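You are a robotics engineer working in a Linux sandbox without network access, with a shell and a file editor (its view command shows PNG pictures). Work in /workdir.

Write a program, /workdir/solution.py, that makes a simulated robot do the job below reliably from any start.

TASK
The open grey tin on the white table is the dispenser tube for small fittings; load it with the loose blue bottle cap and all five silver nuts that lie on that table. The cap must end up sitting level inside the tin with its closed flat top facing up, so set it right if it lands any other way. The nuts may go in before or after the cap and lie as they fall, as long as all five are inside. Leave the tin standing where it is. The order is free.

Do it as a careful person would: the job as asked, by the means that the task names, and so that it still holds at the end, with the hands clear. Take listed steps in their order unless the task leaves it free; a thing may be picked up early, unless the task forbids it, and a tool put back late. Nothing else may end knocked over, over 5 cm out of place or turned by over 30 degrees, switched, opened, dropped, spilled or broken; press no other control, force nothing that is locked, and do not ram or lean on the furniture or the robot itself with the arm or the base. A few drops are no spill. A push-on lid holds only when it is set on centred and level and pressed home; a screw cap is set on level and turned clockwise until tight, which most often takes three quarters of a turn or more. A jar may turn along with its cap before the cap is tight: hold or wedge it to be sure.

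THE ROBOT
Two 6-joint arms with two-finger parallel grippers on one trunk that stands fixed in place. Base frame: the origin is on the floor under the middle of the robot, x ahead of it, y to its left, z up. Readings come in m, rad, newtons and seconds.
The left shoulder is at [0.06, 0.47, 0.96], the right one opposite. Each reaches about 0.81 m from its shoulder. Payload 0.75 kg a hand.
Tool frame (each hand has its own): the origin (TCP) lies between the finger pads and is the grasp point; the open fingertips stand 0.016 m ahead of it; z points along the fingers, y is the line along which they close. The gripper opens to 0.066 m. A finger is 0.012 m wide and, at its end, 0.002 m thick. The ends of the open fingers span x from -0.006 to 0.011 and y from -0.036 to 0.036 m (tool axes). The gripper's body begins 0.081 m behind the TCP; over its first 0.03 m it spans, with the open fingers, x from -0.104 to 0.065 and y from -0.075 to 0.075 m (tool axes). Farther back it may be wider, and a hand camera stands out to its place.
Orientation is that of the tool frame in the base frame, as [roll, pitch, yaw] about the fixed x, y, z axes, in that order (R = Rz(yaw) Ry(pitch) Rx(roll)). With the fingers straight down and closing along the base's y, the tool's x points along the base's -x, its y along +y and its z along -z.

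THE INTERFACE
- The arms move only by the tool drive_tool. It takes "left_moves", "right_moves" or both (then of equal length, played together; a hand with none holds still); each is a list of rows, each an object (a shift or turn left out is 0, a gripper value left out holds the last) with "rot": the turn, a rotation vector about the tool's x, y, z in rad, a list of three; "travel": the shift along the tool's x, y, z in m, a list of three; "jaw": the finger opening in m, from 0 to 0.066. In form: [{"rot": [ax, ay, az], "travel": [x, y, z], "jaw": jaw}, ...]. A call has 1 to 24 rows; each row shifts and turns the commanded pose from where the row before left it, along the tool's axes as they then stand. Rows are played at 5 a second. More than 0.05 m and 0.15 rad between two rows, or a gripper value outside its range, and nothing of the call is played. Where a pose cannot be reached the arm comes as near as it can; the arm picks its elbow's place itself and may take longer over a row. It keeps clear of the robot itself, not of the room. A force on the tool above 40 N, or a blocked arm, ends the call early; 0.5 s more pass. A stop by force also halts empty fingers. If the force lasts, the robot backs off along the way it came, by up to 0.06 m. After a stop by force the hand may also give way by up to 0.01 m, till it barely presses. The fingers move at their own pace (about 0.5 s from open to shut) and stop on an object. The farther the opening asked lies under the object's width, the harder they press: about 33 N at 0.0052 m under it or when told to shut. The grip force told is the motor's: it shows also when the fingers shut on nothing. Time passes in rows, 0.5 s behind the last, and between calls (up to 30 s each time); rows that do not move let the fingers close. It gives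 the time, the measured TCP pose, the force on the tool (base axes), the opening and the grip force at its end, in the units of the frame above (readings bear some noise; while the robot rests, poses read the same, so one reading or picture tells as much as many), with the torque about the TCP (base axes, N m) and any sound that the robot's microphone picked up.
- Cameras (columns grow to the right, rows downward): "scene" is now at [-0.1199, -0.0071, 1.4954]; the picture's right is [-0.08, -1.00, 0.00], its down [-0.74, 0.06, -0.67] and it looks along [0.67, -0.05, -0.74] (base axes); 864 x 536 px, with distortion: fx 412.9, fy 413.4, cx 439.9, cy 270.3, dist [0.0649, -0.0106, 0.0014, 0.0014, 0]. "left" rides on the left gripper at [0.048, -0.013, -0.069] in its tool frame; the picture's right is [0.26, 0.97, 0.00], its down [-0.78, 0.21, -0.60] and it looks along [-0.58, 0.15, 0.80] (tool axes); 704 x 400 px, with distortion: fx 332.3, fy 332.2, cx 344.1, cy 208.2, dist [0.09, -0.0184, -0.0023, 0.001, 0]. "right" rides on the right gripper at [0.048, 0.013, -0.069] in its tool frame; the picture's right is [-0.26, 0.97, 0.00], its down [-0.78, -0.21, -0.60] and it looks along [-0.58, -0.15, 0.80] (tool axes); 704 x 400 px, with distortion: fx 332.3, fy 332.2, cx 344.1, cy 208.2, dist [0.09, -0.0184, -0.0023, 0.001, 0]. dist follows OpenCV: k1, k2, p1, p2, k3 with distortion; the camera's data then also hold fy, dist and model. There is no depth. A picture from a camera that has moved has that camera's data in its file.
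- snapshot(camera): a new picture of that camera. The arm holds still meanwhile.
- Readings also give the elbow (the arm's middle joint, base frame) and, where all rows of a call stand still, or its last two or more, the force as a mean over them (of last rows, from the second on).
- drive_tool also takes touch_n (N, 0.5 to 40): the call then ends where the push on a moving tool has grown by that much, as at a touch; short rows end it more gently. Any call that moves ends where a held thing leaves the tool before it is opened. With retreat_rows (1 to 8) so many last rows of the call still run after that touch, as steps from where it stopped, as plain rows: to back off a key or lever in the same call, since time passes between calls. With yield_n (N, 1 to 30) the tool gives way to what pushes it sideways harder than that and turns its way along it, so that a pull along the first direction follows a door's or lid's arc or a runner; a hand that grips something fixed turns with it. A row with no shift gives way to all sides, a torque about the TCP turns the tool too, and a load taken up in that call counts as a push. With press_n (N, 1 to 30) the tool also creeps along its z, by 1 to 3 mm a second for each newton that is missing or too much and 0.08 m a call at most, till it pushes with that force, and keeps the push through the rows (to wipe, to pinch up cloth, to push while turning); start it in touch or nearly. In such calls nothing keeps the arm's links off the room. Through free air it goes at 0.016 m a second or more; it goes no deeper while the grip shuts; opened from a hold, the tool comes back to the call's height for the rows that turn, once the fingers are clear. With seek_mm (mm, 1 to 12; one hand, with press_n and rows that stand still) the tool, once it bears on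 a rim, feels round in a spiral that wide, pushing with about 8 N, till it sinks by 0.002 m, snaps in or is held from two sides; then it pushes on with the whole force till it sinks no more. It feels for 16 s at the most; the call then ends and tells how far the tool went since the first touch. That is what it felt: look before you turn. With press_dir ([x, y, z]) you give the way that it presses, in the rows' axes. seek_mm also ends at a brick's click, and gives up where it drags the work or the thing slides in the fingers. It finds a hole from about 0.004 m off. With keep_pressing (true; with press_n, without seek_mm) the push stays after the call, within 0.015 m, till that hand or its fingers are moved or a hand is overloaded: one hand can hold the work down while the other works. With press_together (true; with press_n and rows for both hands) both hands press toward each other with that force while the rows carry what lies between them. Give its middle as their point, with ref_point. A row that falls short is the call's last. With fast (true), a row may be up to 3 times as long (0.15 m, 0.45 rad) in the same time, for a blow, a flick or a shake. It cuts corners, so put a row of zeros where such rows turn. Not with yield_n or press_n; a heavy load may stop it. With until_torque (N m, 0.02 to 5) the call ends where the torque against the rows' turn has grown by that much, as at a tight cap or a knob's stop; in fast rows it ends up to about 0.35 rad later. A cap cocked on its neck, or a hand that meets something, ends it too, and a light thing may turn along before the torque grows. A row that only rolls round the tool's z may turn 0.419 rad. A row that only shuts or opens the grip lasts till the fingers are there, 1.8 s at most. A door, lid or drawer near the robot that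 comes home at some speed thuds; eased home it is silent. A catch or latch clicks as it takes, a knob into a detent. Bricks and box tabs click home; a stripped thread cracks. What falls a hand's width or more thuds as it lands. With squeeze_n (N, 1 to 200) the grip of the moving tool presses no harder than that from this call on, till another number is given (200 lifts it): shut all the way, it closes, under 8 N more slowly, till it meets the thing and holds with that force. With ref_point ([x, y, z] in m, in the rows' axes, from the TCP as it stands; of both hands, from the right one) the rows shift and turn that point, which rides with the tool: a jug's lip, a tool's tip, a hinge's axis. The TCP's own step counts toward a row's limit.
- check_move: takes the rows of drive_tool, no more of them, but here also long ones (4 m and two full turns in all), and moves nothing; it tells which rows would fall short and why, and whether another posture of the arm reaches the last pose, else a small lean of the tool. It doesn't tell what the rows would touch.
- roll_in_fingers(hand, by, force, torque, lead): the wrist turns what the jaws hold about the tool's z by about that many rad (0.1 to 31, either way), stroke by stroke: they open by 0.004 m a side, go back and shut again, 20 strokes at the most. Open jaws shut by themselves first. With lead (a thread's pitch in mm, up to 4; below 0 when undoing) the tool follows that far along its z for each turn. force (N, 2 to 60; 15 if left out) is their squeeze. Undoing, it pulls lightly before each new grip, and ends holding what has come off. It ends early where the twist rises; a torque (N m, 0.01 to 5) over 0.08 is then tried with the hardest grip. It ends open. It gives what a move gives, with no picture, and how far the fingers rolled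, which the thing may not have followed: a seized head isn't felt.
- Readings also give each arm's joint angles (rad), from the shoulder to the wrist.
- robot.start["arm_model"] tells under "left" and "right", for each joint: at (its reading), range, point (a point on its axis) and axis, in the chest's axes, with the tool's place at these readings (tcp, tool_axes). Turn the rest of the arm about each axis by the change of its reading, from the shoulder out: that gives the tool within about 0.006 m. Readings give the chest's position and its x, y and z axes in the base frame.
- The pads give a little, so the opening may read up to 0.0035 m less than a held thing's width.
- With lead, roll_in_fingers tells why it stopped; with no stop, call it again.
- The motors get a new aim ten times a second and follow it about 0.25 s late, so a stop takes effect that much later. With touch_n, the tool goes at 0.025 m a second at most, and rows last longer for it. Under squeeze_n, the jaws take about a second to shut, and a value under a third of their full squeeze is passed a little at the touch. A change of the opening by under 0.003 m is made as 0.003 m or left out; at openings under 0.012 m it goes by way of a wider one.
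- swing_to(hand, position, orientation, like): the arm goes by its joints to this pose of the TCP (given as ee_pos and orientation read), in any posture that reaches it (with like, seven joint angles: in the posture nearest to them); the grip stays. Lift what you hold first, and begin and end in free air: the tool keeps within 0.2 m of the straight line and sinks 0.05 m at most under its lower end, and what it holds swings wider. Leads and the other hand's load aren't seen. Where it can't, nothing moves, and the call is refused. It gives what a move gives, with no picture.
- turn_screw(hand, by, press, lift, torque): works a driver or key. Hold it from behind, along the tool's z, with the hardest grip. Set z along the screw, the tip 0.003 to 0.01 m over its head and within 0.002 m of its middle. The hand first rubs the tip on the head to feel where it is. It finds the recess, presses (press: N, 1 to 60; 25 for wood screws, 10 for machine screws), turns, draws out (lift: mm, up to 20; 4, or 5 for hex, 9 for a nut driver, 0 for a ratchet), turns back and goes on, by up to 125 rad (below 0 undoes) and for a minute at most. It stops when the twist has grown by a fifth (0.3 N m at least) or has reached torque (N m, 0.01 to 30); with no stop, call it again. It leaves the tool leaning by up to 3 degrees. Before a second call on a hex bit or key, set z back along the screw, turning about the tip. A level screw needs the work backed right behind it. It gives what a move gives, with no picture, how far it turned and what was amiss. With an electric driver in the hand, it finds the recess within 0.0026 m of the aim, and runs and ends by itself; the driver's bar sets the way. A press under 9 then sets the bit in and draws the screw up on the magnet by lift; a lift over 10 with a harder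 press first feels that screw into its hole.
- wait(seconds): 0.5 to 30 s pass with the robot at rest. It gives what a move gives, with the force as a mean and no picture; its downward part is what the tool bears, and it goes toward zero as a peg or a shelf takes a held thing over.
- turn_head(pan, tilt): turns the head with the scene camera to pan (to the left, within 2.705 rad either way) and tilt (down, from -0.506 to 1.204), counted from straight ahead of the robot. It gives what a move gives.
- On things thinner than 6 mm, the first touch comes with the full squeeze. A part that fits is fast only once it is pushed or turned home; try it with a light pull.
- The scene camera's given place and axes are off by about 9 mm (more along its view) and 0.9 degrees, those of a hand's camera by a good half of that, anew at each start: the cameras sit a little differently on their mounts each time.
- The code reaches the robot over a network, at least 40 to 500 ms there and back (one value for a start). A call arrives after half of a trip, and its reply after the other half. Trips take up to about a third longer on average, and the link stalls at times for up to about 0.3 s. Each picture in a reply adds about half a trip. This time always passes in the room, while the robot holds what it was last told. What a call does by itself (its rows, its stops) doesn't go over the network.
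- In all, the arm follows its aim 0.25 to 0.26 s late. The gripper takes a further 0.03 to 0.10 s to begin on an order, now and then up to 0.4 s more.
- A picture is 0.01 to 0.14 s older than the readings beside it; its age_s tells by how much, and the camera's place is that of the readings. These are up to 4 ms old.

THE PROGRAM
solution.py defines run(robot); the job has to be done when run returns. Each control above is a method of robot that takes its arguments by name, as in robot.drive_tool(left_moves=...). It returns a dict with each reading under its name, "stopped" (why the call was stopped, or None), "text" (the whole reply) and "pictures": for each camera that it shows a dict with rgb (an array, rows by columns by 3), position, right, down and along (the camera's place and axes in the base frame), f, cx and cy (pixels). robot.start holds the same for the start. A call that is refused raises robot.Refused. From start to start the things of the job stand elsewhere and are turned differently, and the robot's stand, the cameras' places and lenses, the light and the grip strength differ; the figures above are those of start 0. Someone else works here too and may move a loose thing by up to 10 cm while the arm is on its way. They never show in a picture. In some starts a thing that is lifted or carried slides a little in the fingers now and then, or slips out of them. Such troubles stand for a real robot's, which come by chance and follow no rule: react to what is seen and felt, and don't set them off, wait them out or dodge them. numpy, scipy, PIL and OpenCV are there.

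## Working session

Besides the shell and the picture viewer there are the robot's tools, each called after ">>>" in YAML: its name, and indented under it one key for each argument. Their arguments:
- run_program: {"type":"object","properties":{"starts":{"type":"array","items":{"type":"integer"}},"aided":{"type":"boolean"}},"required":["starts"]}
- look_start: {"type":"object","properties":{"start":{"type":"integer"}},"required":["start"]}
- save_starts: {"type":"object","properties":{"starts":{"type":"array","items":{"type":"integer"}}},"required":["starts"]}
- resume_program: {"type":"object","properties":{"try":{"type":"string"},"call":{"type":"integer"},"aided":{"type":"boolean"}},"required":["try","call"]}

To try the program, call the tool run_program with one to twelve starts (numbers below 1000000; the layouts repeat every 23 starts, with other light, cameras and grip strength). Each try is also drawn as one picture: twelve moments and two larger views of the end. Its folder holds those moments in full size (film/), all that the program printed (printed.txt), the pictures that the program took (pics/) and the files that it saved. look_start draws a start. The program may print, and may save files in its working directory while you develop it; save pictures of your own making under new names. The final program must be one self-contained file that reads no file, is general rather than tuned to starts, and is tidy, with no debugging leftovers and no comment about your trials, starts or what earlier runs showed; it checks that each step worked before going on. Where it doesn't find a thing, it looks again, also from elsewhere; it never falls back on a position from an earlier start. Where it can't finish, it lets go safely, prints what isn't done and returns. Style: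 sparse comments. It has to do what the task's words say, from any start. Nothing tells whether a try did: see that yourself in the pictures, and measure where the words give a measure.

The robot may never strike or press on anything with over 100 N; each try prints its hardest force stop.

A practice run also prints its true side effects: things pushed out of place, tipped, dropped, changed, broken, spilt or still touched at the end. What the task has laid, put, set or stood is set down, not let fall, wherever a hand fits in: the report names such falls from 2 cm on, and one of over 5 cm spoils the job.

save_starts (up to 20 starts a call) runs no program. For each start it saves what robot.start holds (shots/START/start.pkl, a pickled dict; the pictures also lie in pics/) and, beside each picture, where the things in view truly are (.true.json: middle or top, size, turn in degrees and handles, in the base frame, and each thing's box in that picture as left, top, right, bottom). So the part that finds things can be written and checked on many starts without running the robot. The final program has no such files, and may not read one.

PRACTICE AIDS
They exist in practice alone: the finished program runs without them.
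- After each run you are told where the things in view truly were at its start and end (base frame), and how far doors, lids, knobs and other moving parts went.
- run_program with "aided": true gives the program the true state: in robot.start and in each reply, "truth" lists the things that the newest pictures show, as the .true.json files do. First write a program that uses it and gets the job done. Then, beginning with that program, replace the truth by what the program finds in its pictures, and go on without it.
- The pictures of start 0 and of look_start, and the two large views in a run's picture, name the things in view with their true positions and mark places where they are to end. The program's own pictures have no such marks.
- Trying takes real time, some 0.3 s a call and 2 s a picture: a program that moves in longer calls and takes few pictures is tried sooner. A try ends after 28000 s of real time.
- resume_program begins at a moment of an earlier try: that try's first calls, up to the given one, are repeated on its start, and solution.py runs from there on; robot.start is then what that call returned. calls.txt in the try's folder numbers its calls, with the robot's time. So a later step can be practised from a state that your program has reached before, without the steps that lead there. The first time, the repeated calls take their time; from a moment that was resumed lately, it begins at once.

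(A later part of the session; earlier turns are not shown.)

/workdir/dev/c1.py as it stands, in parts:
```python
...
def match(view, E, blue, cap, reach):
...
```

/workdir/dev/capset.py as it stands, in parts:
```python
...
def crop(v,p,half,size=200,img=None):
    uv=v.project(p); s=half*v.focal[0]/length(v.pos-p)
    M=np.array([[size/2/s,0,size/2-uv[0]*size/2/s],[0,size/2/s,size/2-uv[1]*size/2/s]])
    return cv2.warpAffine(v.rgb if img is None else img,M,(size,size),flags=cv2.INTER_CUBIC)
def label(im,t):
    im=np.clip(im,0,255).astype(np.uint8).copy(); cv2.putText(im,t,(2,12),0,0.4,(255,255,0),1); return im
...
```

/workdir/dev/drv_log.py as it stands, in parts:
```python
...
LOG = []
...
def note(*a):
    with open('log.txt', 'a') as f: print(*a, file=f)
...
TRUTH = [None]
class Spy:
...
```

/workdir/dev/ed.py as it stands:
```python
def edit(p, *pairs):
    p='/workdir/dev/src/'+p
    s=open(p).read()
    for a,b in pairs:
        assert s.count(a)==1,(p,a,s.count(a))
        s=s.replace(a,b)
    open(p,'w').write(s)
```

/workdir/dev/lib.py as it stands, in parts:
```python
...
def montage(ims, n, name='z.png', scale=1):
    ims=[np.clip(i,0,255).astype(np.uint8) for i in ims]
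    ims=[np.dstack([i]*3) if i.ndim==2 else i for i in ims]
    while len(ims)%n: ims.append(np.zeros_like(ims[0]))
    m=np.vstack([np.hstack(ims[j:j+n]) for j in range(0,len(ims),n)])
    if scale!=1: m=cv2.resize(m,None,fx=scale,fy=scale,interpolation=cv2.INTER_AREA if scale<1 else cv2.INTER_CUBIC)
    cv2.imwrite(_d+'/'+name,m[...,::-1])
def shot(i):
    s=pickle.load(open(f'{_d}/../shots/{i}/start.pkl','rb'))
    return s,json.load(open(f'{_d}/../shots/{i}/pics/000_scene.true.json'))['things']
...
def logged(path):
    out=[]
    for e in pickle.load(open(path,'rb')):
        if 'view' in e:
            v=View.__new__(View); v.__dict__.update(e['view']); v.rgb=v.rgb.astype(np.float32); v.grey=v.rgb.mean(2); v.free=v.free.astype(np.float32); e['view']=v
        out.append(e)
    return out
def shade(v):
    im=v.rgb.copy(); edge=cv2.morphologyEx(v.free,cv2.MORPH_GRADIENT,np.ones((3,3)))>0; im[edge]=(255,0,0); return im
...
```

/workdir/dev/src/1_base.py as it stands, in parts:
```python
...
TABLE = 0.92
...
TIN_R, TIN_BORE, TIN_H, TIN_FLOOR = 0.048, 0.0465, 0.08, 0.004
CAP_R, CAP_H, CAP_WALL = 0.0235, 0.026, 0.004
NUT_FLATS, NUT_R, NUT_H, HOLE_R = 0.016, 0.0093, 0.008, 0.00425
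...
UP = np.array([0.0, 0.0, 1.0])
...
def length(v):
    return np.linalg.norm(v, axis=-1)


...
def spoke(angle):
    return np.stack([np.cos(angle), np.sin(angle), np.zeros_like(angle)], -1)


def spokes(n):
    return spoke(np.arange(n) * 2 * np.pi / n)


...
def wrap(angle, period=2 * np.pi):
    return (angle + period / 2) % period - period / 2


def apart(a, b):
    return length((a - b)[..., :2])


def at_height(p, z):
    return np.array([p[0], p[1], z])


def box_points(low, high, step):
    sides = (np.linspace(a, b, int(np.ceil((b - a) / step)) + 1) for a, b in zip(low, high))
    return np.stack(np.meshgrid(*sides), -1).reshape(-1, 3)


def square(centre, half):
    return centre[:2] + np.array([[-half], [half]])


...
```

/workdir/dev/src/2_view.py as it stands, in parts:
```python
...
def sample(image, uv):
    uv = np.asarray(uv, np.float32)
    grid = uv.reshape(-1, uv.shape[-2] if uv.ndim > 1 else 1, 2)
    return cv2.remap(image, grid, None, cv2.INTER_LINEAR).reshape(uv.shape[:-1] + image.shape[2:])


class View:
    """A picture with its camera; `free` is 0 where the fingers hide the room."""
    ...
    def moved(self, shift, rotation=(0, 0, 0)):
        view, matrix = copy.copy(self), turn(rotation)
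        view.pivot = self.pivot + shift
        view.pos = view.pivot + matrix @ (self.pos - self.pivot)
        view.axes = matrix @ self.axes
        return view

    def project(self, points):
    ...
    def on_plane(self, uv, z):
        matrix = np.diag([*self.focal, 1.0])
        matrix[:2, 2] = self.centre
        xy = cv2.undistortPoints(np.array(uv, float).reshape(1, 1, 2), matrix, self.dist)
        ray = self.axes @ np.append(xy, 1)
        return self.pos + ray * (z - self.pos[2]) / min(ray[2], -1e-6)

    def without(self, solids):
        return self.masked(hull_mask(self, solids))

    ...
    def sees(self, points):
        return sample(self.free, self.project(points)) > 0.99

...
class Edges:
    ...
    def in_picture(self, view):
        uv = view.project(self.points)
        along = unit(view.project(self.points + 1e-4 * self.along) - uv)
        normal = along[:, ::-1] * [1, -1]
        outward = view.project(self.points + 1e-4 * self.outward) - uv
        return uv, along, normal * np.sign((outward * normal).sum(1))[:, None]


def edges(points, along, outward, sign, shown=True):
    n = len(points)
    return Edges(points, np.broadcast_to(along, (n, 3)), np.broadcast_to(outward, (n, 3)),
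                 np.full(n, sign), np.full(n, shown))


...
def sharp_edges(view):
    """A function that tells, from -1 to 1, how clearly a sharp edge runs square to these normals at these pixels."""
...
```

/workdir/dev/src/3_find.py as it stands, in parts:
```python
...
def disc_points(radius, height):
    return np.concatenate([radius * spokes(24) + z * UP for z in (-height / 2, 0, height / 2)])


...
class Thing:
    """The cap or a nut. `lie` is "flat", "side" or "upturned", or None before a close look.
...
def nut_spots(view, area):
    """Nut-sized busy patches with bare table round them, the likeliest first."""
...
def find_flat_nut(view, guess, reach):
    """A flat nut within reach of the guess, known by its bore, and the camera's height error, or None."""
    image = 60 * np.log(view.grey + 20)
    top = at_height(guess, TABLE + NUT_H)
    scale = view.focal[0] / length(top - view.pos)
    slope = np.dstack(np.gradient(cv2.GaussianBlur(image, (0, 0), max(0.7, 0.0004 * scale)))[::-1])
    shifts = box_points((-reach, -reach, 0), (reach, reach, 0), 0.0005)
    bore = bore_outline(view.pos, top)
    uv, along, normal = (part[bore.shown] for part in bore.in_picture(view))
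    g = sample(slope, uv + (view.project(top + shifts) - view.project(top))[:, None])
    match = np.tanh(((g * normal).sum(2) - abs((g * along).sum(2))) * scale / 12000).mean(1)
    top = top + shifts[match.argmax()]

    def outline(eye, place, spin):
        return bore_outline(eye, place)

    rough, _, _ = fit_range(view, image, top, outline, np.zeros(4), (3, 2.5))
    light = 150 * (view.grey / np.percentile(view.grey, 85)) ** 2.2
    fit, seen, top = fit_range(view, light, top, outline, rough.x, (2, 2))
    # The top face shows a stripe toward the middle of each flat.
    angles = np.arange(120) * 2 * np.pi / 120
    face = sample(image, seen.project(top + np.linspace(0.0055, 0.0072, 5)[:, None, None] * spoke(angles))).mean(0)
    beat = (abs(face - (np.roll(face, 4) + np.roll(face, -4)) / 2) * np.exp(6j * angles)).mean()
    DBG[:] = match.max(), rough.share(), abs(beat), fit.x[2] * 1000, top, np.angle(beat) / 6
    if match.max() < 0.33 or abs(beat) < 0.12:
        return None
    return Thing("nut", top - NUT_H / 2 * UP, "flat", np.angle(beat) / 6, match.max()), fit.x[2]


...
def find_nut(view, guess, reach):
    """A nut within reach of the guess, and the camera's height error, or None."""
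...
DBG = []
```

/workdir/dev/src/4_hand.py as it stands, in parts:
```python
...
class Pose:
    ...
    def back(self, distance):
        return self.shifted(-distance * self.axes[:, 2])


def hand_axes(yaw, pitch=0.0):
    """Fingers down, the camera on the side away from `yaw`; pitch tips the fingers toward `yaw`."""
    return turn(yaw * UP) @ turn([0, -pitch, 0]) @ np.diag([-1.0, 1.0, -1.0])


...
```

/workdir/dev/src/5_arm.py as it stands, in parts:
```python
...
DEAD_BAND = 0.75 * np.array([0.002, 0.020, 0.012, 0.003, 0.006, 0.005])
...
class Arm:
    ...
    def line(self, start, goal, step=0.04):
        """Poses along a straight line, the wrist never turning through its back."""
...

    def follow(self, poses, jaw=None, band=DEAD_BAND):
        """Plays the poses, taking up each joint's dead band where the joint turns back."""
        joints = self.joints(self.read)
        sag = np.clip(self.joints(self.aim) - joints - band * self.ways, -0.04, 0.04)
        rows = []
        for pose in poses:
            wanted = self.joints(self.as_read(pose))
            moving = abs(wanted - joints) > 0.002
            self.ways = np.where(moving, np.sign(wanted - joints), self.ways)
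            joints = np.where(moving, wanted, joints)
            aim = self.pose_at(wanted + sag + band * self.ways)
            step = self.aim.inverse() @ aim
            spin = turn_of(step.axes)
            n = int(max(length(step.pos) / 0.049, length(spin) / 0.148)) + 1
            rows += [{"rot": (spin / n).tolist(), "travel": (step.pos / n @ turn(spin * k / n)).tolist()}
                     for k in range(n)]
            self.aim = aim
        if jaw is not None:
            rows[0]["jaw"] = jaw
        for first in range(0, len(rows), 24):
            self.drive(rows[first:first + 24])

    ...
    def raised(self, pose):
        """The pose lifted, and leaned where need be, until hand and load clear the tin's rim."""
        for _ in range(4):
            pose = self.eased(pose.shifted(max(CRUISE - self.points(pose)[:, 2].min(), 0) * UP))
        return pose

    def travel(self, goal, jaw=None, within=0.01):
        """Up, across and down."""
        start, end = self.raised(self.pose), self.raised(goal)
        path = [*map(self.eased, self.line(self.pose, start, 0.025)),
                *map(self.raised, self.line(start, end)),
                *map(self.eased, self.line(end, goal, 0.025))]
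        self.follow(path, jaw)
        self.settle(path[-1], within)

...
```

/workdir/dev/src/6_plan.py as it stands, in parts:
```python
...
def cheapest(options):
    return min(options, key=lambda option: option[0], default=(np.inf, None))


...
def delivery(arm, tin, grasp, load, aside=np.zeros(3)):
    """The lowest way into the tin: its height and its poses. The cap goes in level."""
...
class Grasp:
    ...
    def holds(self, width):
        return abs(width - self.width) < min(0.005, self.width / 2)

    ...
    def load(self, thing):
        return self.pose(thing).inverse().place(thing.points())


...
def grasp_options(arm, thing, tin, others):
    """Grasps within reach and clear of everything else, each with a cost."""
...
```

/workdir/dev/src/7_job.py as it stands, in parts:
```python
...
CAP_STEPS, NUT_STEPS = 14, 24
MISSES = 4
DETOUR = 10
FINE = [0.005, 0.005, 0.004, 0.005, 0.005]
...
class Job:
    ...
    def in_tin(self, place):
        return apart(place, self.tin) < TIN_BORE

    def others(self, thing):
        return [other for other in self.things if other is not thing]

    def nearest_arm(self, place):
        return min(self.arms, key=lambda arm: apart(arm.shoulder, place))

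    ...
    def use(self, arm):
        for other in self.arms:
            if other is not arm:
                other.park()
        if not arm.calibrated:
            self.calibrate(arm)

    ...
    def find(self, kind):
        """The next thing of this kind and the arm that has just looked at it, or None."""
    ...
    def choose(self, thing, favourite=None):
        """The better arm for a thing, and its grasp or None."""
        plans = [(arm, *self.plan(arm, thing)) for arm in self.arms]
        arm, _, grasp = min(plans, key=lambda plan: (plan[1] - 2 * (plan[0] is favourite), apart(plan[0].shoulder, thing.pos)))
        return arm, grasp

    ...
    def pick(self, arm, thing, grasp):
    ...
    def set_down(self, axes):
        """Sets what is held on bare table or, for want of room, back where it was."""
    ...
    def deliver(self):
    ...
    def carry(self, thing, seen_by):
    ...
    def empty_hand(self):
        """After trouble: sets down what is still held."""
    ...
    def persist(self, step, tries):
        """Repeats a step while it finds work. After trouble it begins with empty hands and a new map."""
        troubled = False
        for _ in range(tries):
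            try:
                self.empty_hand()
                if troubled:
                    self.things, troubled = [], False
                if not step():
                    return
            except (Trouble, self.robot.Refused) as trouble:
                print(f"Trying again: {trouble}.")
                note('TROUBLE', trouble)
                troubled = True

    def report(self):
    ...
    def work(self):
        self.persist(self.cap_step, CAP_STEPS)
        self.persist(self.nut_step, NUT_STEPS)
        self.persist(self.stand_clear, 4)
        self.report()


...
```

```bash
cd /workdir/dev; cp -r src src_v3; python - <<'E'
from ed import edit
edit('5_arm.py',('''    def follow(self, poses, jaw=None, band=DEAD_BAND):
        """Plays the poses, taking up each joint's dead band where the joint turns back."""
        joints = self.joints(self.read)
        sag = np.clip(self.joints(self.aim) - joints - band * self.ways, -0.04, 0.04)
        rows = []
        for pose in poses:
''','''    def follow(self, poses, band=DEAD_BAND, jaw=None, jaw_at=0):
        """Plays the poses, taking up each joint's dead band where the joint turns back."""
        joints = self.joints(self.read)
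        sag = np.clip(self.joints(self.aim) - joints - band * self.ways, -0.04, 0.04)
        rows = []
        for index, pose in enumerate(poses):
'''),('''            self.aim = aim
        if jaw is not None:
            rows[0]["jaw"] = jaw
''','''            self.aim = aim
            if jaw is not None and index == jaw_at:
                rows[-1]["jaw"] = jaw
'''),('''        """Up, across and down."""
        start, end = self.raised(self.pose), self.raised(goal)
        path = [*map(self.eased, self.line(self.pose, start, 0.025)),
                *map(self.raised, self.line(start, end)),
                *map(self.eased, self.line(end, goal, 0.025))]
        self.follow(path, jaw)
''','''        """Up, across and down. The jaw changes only once the hand is up."""
        start, end = self.raised(self.pose), self.raised(goal)
        up = [*map(self.eased, self.line(self.pose, start, 0.025))]
        path = [*up, *map(self.raised, self.line(start, end)), *map(self.eased, self.line(end, goal, 0.025))]
        self.follow(path, jaw=jaw, jaw_at=len(up))
'''))
edit('6_plan.py',('''        return abs(width - self.width) < min(0.005, self.width / 2)''','''        return max(self.width - 0.005, self.width / 2) < width < self.width + 0.005'''))
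E
cat > p3.py <<'E'
from lib import *
import time
class R: pass
rng=np.random.default_rng(0)
for i in range(23):
    s,T=shot(i); r=R(); r.start=s; job=Job(r)
    job.tin=at_height([t for t in T if t['name']=='spares tin'][0]['centre'],TABLE)
    job.bare=list(job.tin+box_points((0,-0.3,0),(0.16,0.3,0),0.02))
    t0=time.time(); row=''
    for lie in('upturned','side'):
        for off in [np.zeros(3),*(0.02 if lie=='upturned' else 0.016)*spokes(6)]:
            t=Thing('cap',at_height(job.tin+off,TABLE+TIN_FLOOR+(CAP_R if lie=='side' else 0.013)),lie,rng.uniform(0,6.28)); job.things=[t]
            arm,g=job.choose(t)
            row+='X' if g is None else arm.side[0]
        row+=' '
    print(i,job.tin[:2].round(2).tolist(),'%.3f'%apart(job.tin,job.nearest_arm(job.tin).shoulder),row,'%.0fs'%(time.time()-t0),flush=True)
E
python p3.py
```

```text
0 [0.4, -0.04] 0.554 rrrrXXX XXrXXXX  2s
1 [0.38, -0.01] 0.558 rrXrXXX XXXXXXX  2s
2 [0.42, 0.07] 0.534 lllllll XlXXXXl  2s
3 [0.38, 0.02] 0.557 llXXXll XXXXXXl  2s
4 [0.36, -0.11] 0.469 rrrrrrr rrrrrrr  3s
5 [0.44, 0.04] 0.575 XlXXXlX XXXXXXX  1s
6 [0.45, -0.01] 0.602 XXXXXXX XXXXXXX  1s
7 [0.36, -0.11] 0.465 rrrrrrr rrrrrrr  3s
8 [0.44, -0.03] 0.585 XXXXXXX XXXXXXX  1s
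9 [0.34, 0.0] 0.549 lrrrXll XXrXXXl  2s
10 [0.4, -0.13] 0.482 rrrrrrr rrrrrXr  3s
11 [0.41, 0.1] 0.512 lllllll lllXXll  2s
12 [0.4, -0.03] 0.555 rrrrXXX XXrXXXX  1s
13 [0.36, 0.04] 0.529 lllllll llXXXll  2s
14 [0.44, 0.05] 0.563 lXXXXlX XXXXXXX  1s
15 [0.46, 0.01] 0.604 XXXXXXX XXXXXXX  1s
16 [0.52, 0.0] 0.654 XXXXXXX XXXXXXX  1s
17 [0.48, 0.02] 0.618 XXXXXXX XXXXXXX  1s
18 [0.32, 0.13] 0.429 lllllll lllllll  3s
19 [0.35, 0.01] 0.541 lllrlll XlrXXXl  2s
20 [0.46, -0.04] 0.588 XXXXXXX XXXXXXX  1s
21 [0.45, 0.03] 0.588 XXXXXXX XXXXXXX  1s
22 [0.38, -0.01] 0.565 rlXrXXX XXXXXXX  1s
```

```bash
cd /workdir/runs; cut -c1-330 014_start147/log.txt | sed 's/array//g' | uniq -c | sed -n '134,175p'
```

```text
      1   deliver left height 52 lean 15
      1   align left [0.634 0.115 0.   ] dz 1.9 [-0.095  0.018  0.   ]
      1   unsettled left [[0.3, -0.5, 2.4], [0.5, -1.3, 3.9], [-1.7, 1.7, -1.3], [-0.4, 0.5, 3.5], [0.8, 0.2, 3.6], [0.8, 0.2, 1.6]] [-1.024  0.791  0.691  0.026  1.457  0.013] [-1.021  0.825  0.69   0.023  1.451  0.014] [-1.023  0.795  0.694  0.027  1.452  0.012]
      1   at [-0.15   1.83   0.024] 0.0154
      1 inspect right [ 0.446 -0.277] [('nut', 'flat', ([ 0.453, -0.283]), 0.92), ('nut', 'flat', ([ 0.489, -0.173]), 0.77)]
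      1  pick right nut flat [ 0.453 -0.283  0.924] pitch -0 into tin
      1   refine [-1.815 -0.322  0.   ] dz 1.4 0.93 flat
      1   refine [-0.819 -0.676  0.   ] dz 0.8 0.96 flat
      1   at [ 0.573 -1.61   0.476]
      1   grip 0.0154
      1   deliver right height 52 lean 15
      1   align right [-0.51  -0.288  0.   ] dz -1.2 [0.04  0.043 0.   ]
      1   at [-0.046  0.793 -0.376] 0.0154
      1 inspect right [ 0.489 -0.173] []
      1 inspect right [ 0.648 -0.5  ] []
      1 inspect right [ 0.653 -0.379] []
      1 survey [ 0.344 -0.005  0.92 ] [('nut', ([ 0.482, -0.178]), 0.051), ('nut', ([ 0.647, -0.5  ]), 0.01), ('nut', ([ 0.653, -0.379]), 0.007)] 158
      1 inspect right [ 0.482 -0.178] [('nut', 'flat', ([ 0.485, -0.173]), 0.79)]
      1  pick right nut flat [ 0.485 -0.173  0.924] pitch -0 into tin
      1   refine [-2.002 -1.523  0.   ] dz 2.9 0.93 flat
      1   refine [-1.243 -1.005  0.   ] dz -1.7 0.94 flat
      1   at [-0.384 -0.875 -0.848]
      1   grip 0.0154
      1   deliver right height 52 lean 8
      1   align right [-0.581 -0.444  0.   ] dz -1.2 [-0.081  0.221  0.   ]
      1   at [-0.108  0.275 -1.384] 0.0154
      1 survey [ 0.344 -0.005  0.92 ] [('nut', ([ 0.648, -0.501]), 0.011), ('nut', ([ 0.653, -0.379]), 0.006)] 174
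```

View /workdir/runs/014_start147/film.png

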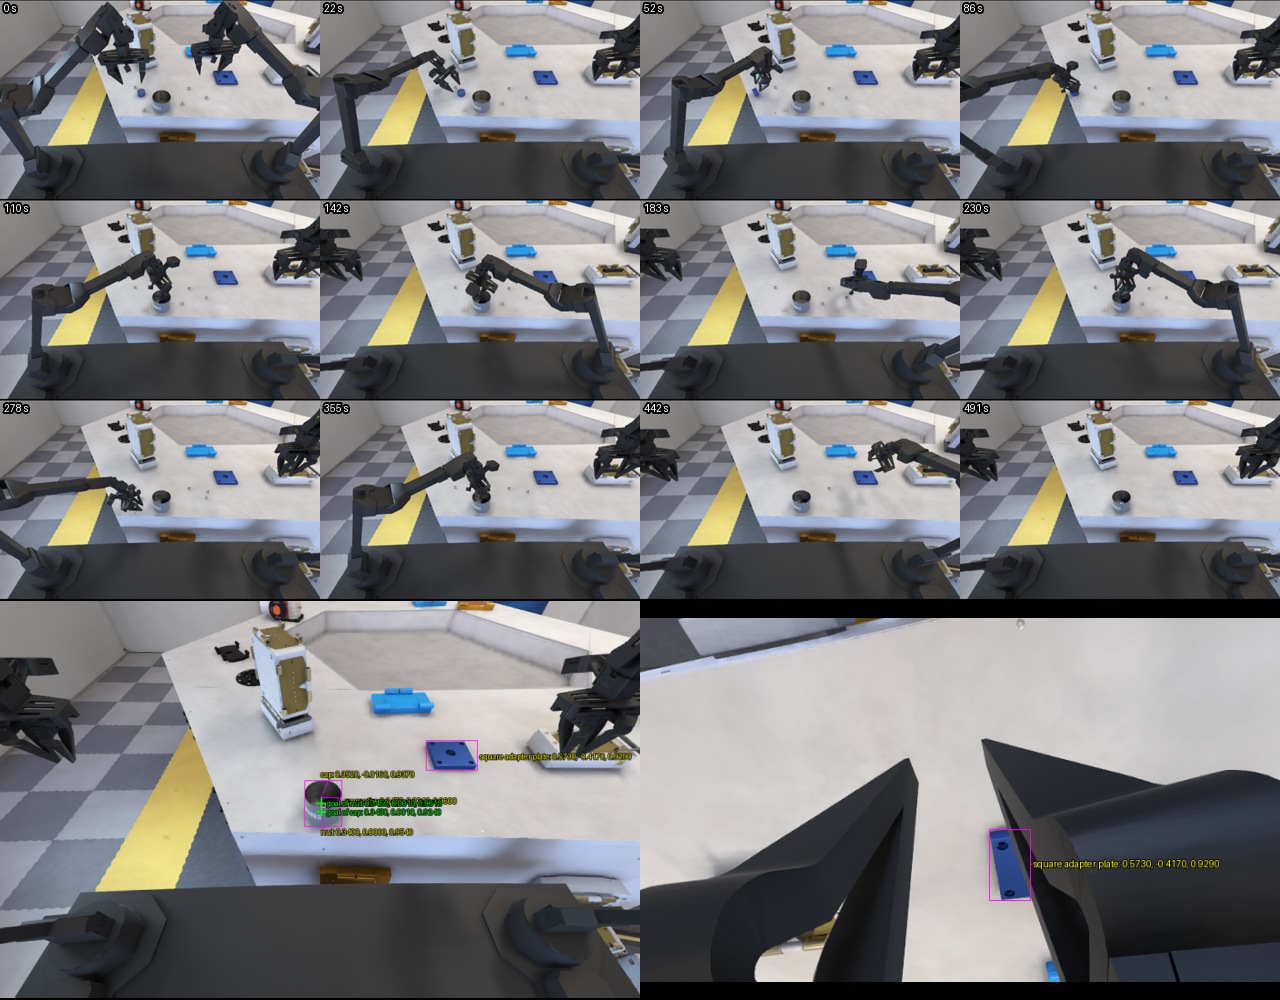

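```bash
cd /workdir/dev; cat capset.py; cat > q1.py <<'E'
from lib import *
L=logged('../runs/014_start147/log.pkl'); ims=[]
for k,e in enumerate(L):
    if e['tag']=='look_at_table' and e['side']=='right':
        v=e['view']; p=np.array([0.487,-0.176,TABLE+0.004]); uv=v.project(p)
        if abs(uv-[352,200]).max()<130 and k>25:
            v2=v.without([e['tin']+TIN_H/2*UP+disc_points(TIN_R,TIN_H)])
            sp=nut_spots(v2,square(p,0.13))
            print(k,uv,[(s.pos[:2]*1000,round(float(s.score),3)) for s in sp])
            for s in sp:
                f=find_nut(v2,s,0.006); print('    ',f and (f[0].lie,f[0].score),DBG[:4])
            ims.append(shade(v2))
montage(ims,2)
E
python q1.py
```

```text
from lib import *
def cap_truth(e):
    for t in e.get('truth') or []:
        if t['name']=='cap' or 'cap' in t['name']: return t
def table_set():
    out=[]
    for r in sorted(glob.glob('../runs/01[01]_start*')+glob.glob('../runs/009*')):
        try: L=logged(r+'/log.pkl')
        except Exception as ex: continue
        for k,e in enumerate(L):
            tag=e.get('tag')
            if tag in('cap_flat','cap_side','cap_up'):
                out.append((f'{r[8:]}#{k}',tag[4:],e,e['place']))
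            elif tag=='refine' and e.get('thing') and e['thing']['kind']=='cap':
                out.append((f'{r[8:]}#{k}','r:'+str(e['thing']['lie']),e,e['thing']['pos']))
    return out
def tin_set():
    out=[]
    for r in sorted(glob.glob('../runs/01[01]_start*')):
        L=logged(r+'/log.pkl')
        for k,e in enumerate(L):
            tag=e.get('tag')
            if tag in('tin_up','tin_side'):
                out.append((f'{r[8:]}#{k}',tag[4:],e))
            elif tag=='inspect' and L[k-1].get('tag')=='align' and L[k-1].get('caller')=='inspect':
                out.append((f'{r[8:]}#{k}','flat',e))
    return out
def crop(v,p,half,size=200,img=None):
    uv=v.project(p); s=half*v.focal[0]/length(v.pos-p)
    M=np.array([[size/2/s,0,size/2-uv[0]*size/2/s],[0,size/2/s,size/2-uv[1]*size/2/s]])
    return cv2.warpAffine(v.rgb if img is None else img,M,(size,size),flags=cv2.INTER_CUBIC)
def label(im,t):
    im=np.clip(im,0,255).astype(np.uint8).copy(); cv2.putText(im,t,(2,12),0,0.4,(255,255,0),1); return im
if __name__=='__main__':
    S=tin_set(); print(len(S))
    montage([label(np.clip(crop(e['view'],e['tin']+0.06*UP,0.06,240)/255,0,1)**0.6*255,n+' '+l) for n,l,e in S],7)
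    S=[s for s in table_set() if not s[1].startswith('r:')]; print(len(S))
    montage([label(crop(e['view'],p,0.04,170),n+' '+l) for n,l,e,p in S],10,'z2.png')
36 [434.6 314.9] [(array([ 451., -285.]), 0.128), (array([ 404., -265.]), 0.116), (array([ 487., -177.]), 0.11)]
     None [np.float64(0.8639608753381279), np.float64(0.8571428571428571), np.float64(0.046626988635641416), np.float64(3.1311656697956782)]
     ('flat', np.float64(0.970058916958299)) [np.float64(0.970058916958299), np.float64(0.7804878048780488), np.float64(0.6795305200580701), np.float64(0.6666782907059872)]
     ('flat', np.float64(0.7895896479272171)) [np.float64(0.7895896479272171), np.float64(0.9487179487179487), np.float64(0.24992416755624747), np.float64(2.812030202351515)]
41 [334.2 153.4] [(array([ 484., -174.]), 0.112), (array([ 449., -281.]), 0.112)]
     ('side', np.float64(0.4692796823566802)) [np.float64(0.7919081345622229), np.float64(0.9024390243902439), np.float64(0.04498354790248743), np.float64(4.530065097759858)]
     ('side', np.float64(0.5010399624384071)) [np.float64(0.8123331156178958), np.float64(0.975609756097561), np.float64(0.043198333480826835), np.float64(6.634114830324091)]
52 [469.5 254.6] [(array([ 454., -283.]), 0.118), (array([ 489., -173.]), 0.1)]
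     ('flat', np.float64(0.91490596290073)) [np.float64(0.91490596290073), np.float64(0.7619047619047619), np.float64(0.23429464115388074), np.float64(2.5652427277745753)]
     ('flat', np.float64(0.777513655194848)) [np.float64(0.777513655194848), np.float64(0.8205128205128205), np.float64(0.29859093873197956), np.float64(2.498718262767915)]
57 [330.7 154.1] [(array([ 485., -174.]), 0.098)]
     None [np.float64(0.7919184566098791), np.float64(0.8292682926829268), np.float64(0.0027785004838565505), np.float64(4.928032418715409)]
60 [332.5 167.9] [(array([ 484., -173.]), 0.111)]
     ('flat', np.float64(0.7915408878983745)) [np.float64(0.7915408878983745), np.float64(0.8), np.float64(0.16166488458318834), np.float64(3.59339069530223)]
```

```bash
cd /workdir/dev; cat > q2.py <<'E'
from capset import *
import sys
out=[]
for r in sorted(glob.glob('../runs/01[2-4]_start*')):
    try: L=logged(r+'/log.pkl')
    except Exception: continue
    if '148' in r: continue
    for k,e in enumerate(L):
        if e['tag'] not in('look_at_table',) or not e['truth']: continue
        tin=[t for t in e['truth'] if t['name']=='spares tin' and 'centre' in t]
        v=e['view'].without([e['tin']+TIN_H/2*UP+disc_points(TIN_R,TIN_H)])
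        c=v.on_plane(v.centre,TABLE)
        nuts=[t for t in e['truth'] if t['name'].startswith('nut') and 'centre' in t]
        for s in nut_spots(v,square(c,0.16)):
            f=find_flat_nut(v,s.pos,0.006); m,sh,b,dz,top,yaw=DBG
            d=[apart(np.array(t['centre']),top) for t in nuts]
            t=nuts[int(np.argmin(d))] if d and min(d)<0.03 else None
            out.append(dict(name=f'{r[8:]}#{k}',m=m,sh=sh,b=b,yaw=yaw,t=t,spot=s.score,im=crop(v,top,0.02,120),dist=length(v.pos-top)))
pickle.dump(out,open('q2.pkl','wb'))
print(len(out))
E
time python q2.py; python - <<'E'
import pickle,numpy as np
o=pickle.load(open('/workdir/dev/q2.pkl','rb'))
T=[x for x in o if x['t']]; F=[x for x in o if not x['t']]
print(len(T),len(F)); print(T[0]['t'])
print('true low beat',[(x['name'],round(x['m'],2),round(x['b'],2)) for x in T if x['b']<0.12 or x['m']<0.5])
print('false',sorted([(round(float(x['m']),2),round(float(x['b']),2),round(float(x['spot']),2),x['name']) for x in F],reverse=True)[:25])
E
```

```text
bash:  4681 Killed                     python q2.py

real	0m27.844s
user	0m14.181s
sys	0m6.997s
Traceback (most recent call last):
  File "<stdin>", line 2, in <module>
FileNotFoundError: [Errno 2] No such file or directory: '/workdir/dev/q2.pkl'
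```

```bash
cd /workdir/dev; df -h /workdir | tail -1; free -m | head -2; du -sh ../runs; ls -la ../runs/014_start148/log.pkl; rm ../runs/014_start148/log.pkl; time python q2.py; cat > q3.py <<'E'
import pickle,numpy as np
o=pickle.load(open('/workdir/dev/q2.pkl','rb'))
T=[x for x in o if x['t']]; F=[x for x in o if not x['t']]
print(len(T),len(F)); print(T[0]['t'])
print('true low beat',[(x['name'],round(float(x['m']),2),round(float(x['b']),2)) for x in T if x['b']<0.12 or x['m']<0.5])
print('false',sorted([(round(float(x['m']),2),round(float(x['b']),2),round(float(x['spot']),2),x['name']) for x in F],reverse=True)[:25])
E
python q3.py
```

```text
/dev/vda        252G  6.3G   75G   8% /
               total        used        free      shared  buff/cache   available
Mem:            3984         274        3786          13          95        3710
4.1G	../runs
-rw-r--r-- 1 agent agent 1136470830 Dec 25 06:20 ../runs/014_start148/log.pkl
354
196 158
{'name': 'nut', 'centre': [0.47, 0.219, 0.924], 'size': [0.019, 0.016, 0.008], 'yaw': 83.0, 'tilt': 0, 'foot_top_z': [0.92, 0.928]}
true low beat [('012_start126#9', 0.45, 0.01), ('013_start135#8', 0.14, 0.9), ('013_start135#11', 0.1, 0.37), ('013_start135#14', 0.08, 0.67), ('013_start135#17', 0.42, 0.93), ('013_start135#20', 0.4, 1.06), ('013_start135#23', 0.43, 0.87), ('013_start135#26', 0.08, 0.21), ('013_start135#29', 0.4, 0.85), ('013_start135#32', 0.1, 0.35), ('013_start135#35', 0.09, 0.88), ('013_start135#38', 0.06, 0.17), ('013_start135#41', 0.12, 0.76), ('014_start147#28', 0.54, 0.03), ('014_start147#36', 0.86, 0.05), ('014_start147#41', 0.83, 0.04), ('014_start147#41', 0.81, 0.04), ('014_start147#57', 0.78, 0.0), ('014_start150#24', 0.09, 1.22), ('014_start150#36', 0.38, 0.0), ('014_start150#60', 0.41, 0.01), ('014_start150#81',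 0.54, 0.03)]
false [(0.62, 0.01, 0.04, '013_start132#37'), (0.57, 0.01, 0.03, '013_start131#93'), (0.52, 0.01, 0.03, '014_start147#5'), (0.51, 0.01, 0.03, '013_start135#2'), (0.5, 1.06, 0.04, '014_start150#40'), (0.5, 0.02, 0.04, '013_start132#36'), (0.5, 0.02, 0.04, '013_start131#92'), (0.49, 0.02, 0.03, '014_start147#9'), (0.48, 0.4, 0.04, '014_start150#64'), (0.43, 0.01, 0.03, '013_start131#57'), (0.42, 1.07, 0.02, '014_start147#6'), (0.42, 0.02, 0.03, '013_start131#66'), (0.42, 0.01, 0.03, '013_start131#63'), (0.41, 0.01, 0.03, '014_start150#48'), (0.41, 0.01, 0.03, '014_start150#24'), (0.41, 0.01, 0.03, '013_start131#49'), (0.4, 0.02, 0.03, '013_start131#43'), (0.4, 0.01, 0.03, '014_start150#71'), (0.4, 0.01, 0.03, '013_start131#53'), (0.39, 1.26, 0.01, '014_start147#6'), (0.39, 0.02, 0.03, '014_start150#63'), (0.39, 0.02, 0.03, '014_start150#39'), (0.38, 0.6, 0.01, '013_start131#59'), (0.37, 2.33, 0.02, '013_start123#22'), (0.37, 0.67, 0.01, '013_start131#55')]
real	0m17.297s
user	0m16.081s
sys	0m1.360s
```

```bash
cd /workdir/dev; cat > q4.py <<'E'
from capset import *
o=pickle.load(open('/workdir/dev/q2.pkl','rb'))
T=[x for x in o if x['t']]; F=[x for x in o if not x['t']]
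A=[x for x in T if x['b']<0.2 or x['m']<0.5][:30]
B=sorted(F,key=lambda x:-x['m'])[:20]
C=T[::20][:10]
def lab(x): return label(x['im'],'%s %.2f %.2f'%(x['name'][-7:],x['m'],x['b']))
z=[np.zeros((120,120,3))]
montage([lab(x) for x in A]+z*(30-len(A))+[lab(x) for x in B]+[lab(x) for x in C],10)
E
python q4.py
```

```text
(no output)
```

View /workdir/dev/z.png

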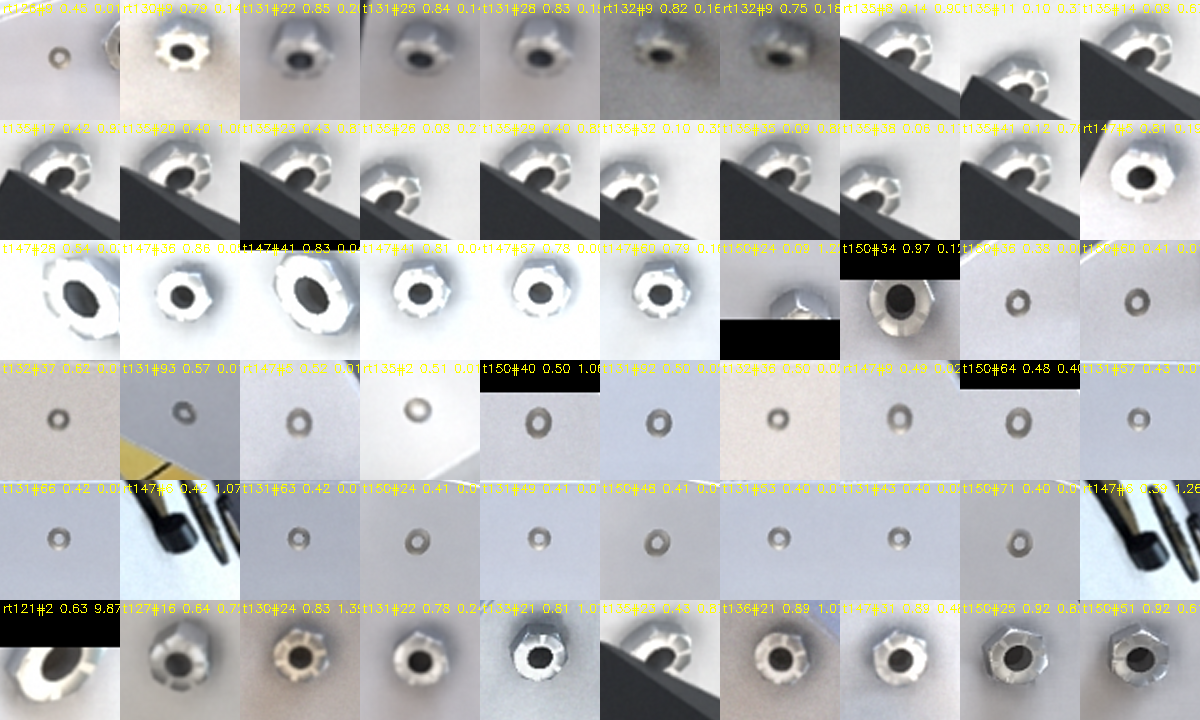

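```bash
cd /workdir/dev; cat > q5.py <<'E'
from capset import *
out=[]
for r in sorted(glob.glob('../runs/01[2-4]_start*')):
    try: L=logged(r+'/log.pkl')
    except Exception: continue
    for k,e in enumerate(L):
        if e['tag'] not in('look_at_table','refine') or not e['truth']: continue
        v=e['view'].without([e['tin']+TIN_H/2*UP+disc_points(TIN_R,TIN_H)])
        c=v.on_plane(v.centre,TABLE)
        nuts=[t for t in e['truth'] if t['name'].startswith('nut') and 'centre' in t]
        if e['tag']=='refine':
            if e['thing']['kind']!='nut': continue
            spots=[(e['thing']['pos'],0.012)]
        else: spots=[(s.pos,0.006) for s in nut_spots(v,square(c,0.16))]
        for p,reach in spots:
            f=find_flat_nut(v,p,reach); m,sh,b,dz,top,yaw=DBG
            d=[apart(np.array(t['centre']),top) for t in nuts]
            t=nuts[int(np.argmin(d))] if d and min(d)<0.03 else None
            seen=v.moved(dz/1000*UP)
            # small cut-out of the view
            uv=seen.project(top); s=int(0.03*v.focal[0]/length(seen.pos-top))+8
            x0,y0=int(max(uv[0]-s,0)),int(max(uv[1]-s,0))
            w=copy.copy(seen); w.rgb=seen.rgb[y0:int(uv[1])+s,x0:int(uv[0])+s].copy(); w.grey=w.rgb.mean(2); w.free=seen.free[y0:int(uv[1])+s,x0:int(uv[0])+s].copy(); w.centre=seen.centre-[x0,y0]
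            if w.rgb.size: out.append(dict(name=f'{r[8:]}#{k}',tag=e['tag'],m=m,sh=sh,b=b,yaw=yaw,t=t,v=vars(w),top=top))
pickle.dump(out,open('q5.pkl','wb'))
print(len(out))
E
python q5.py; cat > q6.py <<'E'
from capset import *
o=pickle.load(open('q5.pkl','rb'))
for x in o:
    v=View.__new__(View); v.__dict__.update(x['v']); x['v']=v; top=x['top']
    bore=sample(v.grey,v.project(top+0.002*spokes(8))); table=sample(v.grey,v.project(top-NUT_H*UP+0.02*spokes(24)))
    face=sample(v.grey,v.project(top+0.006*spokes(24)))
    x['dark']=np.log(np.median(face)+10)-np.log(np.median(bore)+10)
    x['seen']=v.sees(top+0.007*spokes(24)).mean()
    sharp=sharp_edges(v); sc=[]
    ys=np.radians(np.arange(0,60,3))
    for yaw in ys:
        fl=spoke(yaw+np.arange(6)*np.pi/3); al=np.cross(UP,fl); st=np.linspace(-0.35,0.35,5)[:,None,None]*NUT_R
        near=fl@(v.pos-top)>NUT_FLATS/2
        pts=(top+NUT_FLATS/2*fl+st*al-(0.001+0.006*near)[:,None]*UP).reshape(-1,3)
        E=edges(pts,np.tile(al,(5,1)),np.tile(fl,(5,1)),0)
        uv,_,n=E.in_picture(v); sc.append(sharp(uv,n).mean())
    x['hex']=np.angle((np.array(sc)*np.exp(6j*ys)).sum())/6; x['hs']=abs((np.array(sc)*np.exp(6j*ys)).mean())
    image=60*np.log(v.grey+20); angles=np.arange(120)*2*np.pi/120
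    for nm,(a,b) in dict(wide=(0.0055,0.0078),outer=(0.007,0.0078)).items():
        face=sample(image,v.project(top+np.linspace(a,b,5)[:,None,None]*spoke(angles))).mean(0)
        x[nm]=np.angle((abs(face-(np.roll(face,4)+np.roll(face,-4))/2)*np.exp(6j*angles)).mean())/6
T=[x for x in o if x['t'] and x['m']>0.6 and x['t']['tilt'] in(0,180)]; F=[x for x in o if not x['t'] and x['m']>0.3]
print(len(T),len(F))
print('dark true',np.sort([x['dark'] for x in T])[:10].round(2).tolist(),'false',sorted([(round(float(x['dark']),2),round(float(x['m']),2),round(float(x['seen']),2)) for x in F])[::-1][:12])
print('mid true',sorted([(round(float(x['m']),2),round(float(x['dark']),2),round(float(x['seen']),2)) for x in o if x['t'] and 0.3<x['m']<=0.6]))
for key in('yaw','hex','wide','outer'):
    for nm,S in(('all',T),('low',[x for x in T if x['b']<0.2])):
        err=np.abs(np.degrees([wrap(x[key]-np.radians(x['t']['yaw']+90),np.pi/3) for x in S]))
        print(key,nm,len(S),np.percentile(err,[50,90,97,100]))
E
python q6.py
```

```text
525
335 36
dark true [0.20999999344348907, 0.3100000023841858, 0.38999998569488525, 0.4000000059604645, 0.4000000059604645, 0.4399999976158142, 0.5299999713897705, 0.5400000214576721, 0.5400000214576721, 0.5600000023841858] false [(2.03, 0.39, 1.0), (1.77, 0.42, 1.0), (0.95, 0.32, 1.0), (0.75, 0.32, 1.0), (0.73, 0.37, 1.0), (0.71, 0.38, 1.0), (0.63, 0.37, 1.0), (0.59, 0.36, 1.0), (0.4, 0.52, 1.0), (0.39, 0.62, 1.0), (0.39, 0.5, 0.88), (0.38, 0.5, 1.0)]
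mid true [(0.31, 0.36, 1.0), (0.38, 0.46, 1.0), (0.4, 0.98, 0.5), (0.4, 1.05, 0.58), (0.41, 0.53, 1.0), (0.42, 1.05, 0.5), (0.43, 0.98, 0.5), (0.45, 0.24, 1.0), (0.49, 0.16, 1.0), (0.49, 0.4, 1.0), (0.53, 0.29, 1.0), (0.54, 0.4, 1.0), (0.54, 1.11, 1.0), (0.57, 1.15, 0.62), (0.58, 0.29, 1.0), (0.58, 1.56, 0.67), (0.59, 0.85, 0.58)]
yaw all 335 [ 1.8  5.2  7.9 27.5]
yaw low 13 [ 3.3 10.4 10.7 10.9]
hex all 335 [ 9.7 28.3 29.6 29.9]
hex low 13 [ 8.5 24.  27.2 28.4]
wide all 335 [ 1.9  5.   7.  28.7]
wide low 13 [ 3.8  7.2  9.3 10.1]
outer all 335 [ 1.9  5.1  6.9 26.4]
outer low 13 [ 4.2  7.1  9.9 11.4]
```

```bash
cd /workdir/dev; python - <<'E'
from ed import edit
edit('3_find.py',('''    if match.max() < 0.33 or abs(beat) < 0.12:
        return None
''','''    if match.max() < (0.33 if abs(beat) > 0.12 else 0.68):
        return None
'''),('''    # The top face shows a stripe toward the middle of each flat.
''','''    # Unlike a ring mark on the table, the top face shows a stripe toward the middle of each flat.
'''))
edit('7_job.py',('''        troubled = False
        for _ in range(tries):
            try:
                self.empty_hand()
                if troubled:
                    self.things, troubled = [], False
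                if not step():
                    return
            except (Trouble, self.robot.Refused) as trouble:
                print(f"Trying again: {trouble}.")
                note('TROUBLE', trouble)
                troubled = True
''','''        troubles = 0
        for _ in range(tries):
            try:
                self.empty_hand()
                if troubles:
                    self.things = []
                if not step():
                    return
                troubles = 0
            except (Trouble, self.robot.Refused) as trouble:
                print(f"Trouble: {trouble}.")
                note('TROUBLE', trouble)
                troubles += 1
                if troubles == TROUBLES_IN_A_ROW:
                    return
'''),('''MISSES = 4
''','''MISSES, TROUBLES_IN_A_ROW = 4, 8
'''))
E
cat > drv_c.py <<'E'

def sabotage(job):
    def force(thing, arm, grasp):
        job.use(arm); job.pick(arm, thing, grasp)
        job.deliver() if grasp.release is None else job.set_down(grasp.release)
    def get():
        cap, arm = job.find('cap'); note('EXP sees', cap.lie, job.in_tin(cap.pos), [(t['tilt'], t['centre']) for t in TRUTH[0] if t['name'] == 'cap'], cap.pos); return cap, arm
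    cap, arm = get(); cap.lie = 'upturned'; job.carry(cap, arm)
    cap, arm = get()
    if job.robot.start['pictures']['scene']['rgb'].sum() % 2:
        cap.yaw += np.pi; job.carry(cap, arm)
        cap, arm = get()
        cap.lie = 'flat'; job.carry(cap, arm)
    else:
        opts = [(c + 2 * abs(g.pitch), g) for c, g in grasp_options(arm, cap, job.tin, job.others(cap)) if delivery(arm, job.tin, g, g.load(cap))[1]]
        if opts: force(cap, arm, cheapest(opts)[1])
def sabotage_nuts(job):
    def force(thing, arm, grasp):
        job.use(arm); job.pick(arm, thing, grasp)
        job.deliver() if grasp.release is None else job.set_down(grasp.release)
    job.cap_seated = True; job.things = []; n = 0
    for k in range(4):
        nut, arm = job.find('nut')
        g = cheapest([(c + 5 * abs(g.pitch + 0.7), g) for c, g in grasp_options(arm, nut, job.tin, job.others(nut))])[1]
        if g.pitch < -0.5:
            g.release = hand_axes(0.0, np.radians(55)); force(nut, arm, g); job.given_up.append(job.things[-1].pos); n += 1
            if n == 2: break
        else: job.given_up.append(nut.pos)
def run(robot):
    job = Job(Spy(robot))
    try:
        for f in sabotage, sabotage_nuts:
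            try: f(job)
            except Exception: note(traceback.format_exc())
        job.cap_seated = False; job.things = []; job.given_up = []; job.misses = []
        note('EXP ======== real work'); job.work()
    finally: pickle.dump(LOG, open('log.pkl', 'wb'))
E
./build.sh "drv_log.py drv_c.py"; python -c "print([(s,s%23) for s in range(138,165)])"
```

```text
[(138, 0), (139, 1), (140, 2), (141, 3), (142, 4), (143, 5), (144, 6), (145, 7), (146, 8), (147, 9), (148, 10), (149, 11), (150, 12), (151, 13), (152, 14), (153, 15), (154, 16), (155, 17), (156, 18), (157, 19), (158, 20), (159, 21), (160, 22), (161, 0), (162, 1), (163, 2), (164, 3)]
```

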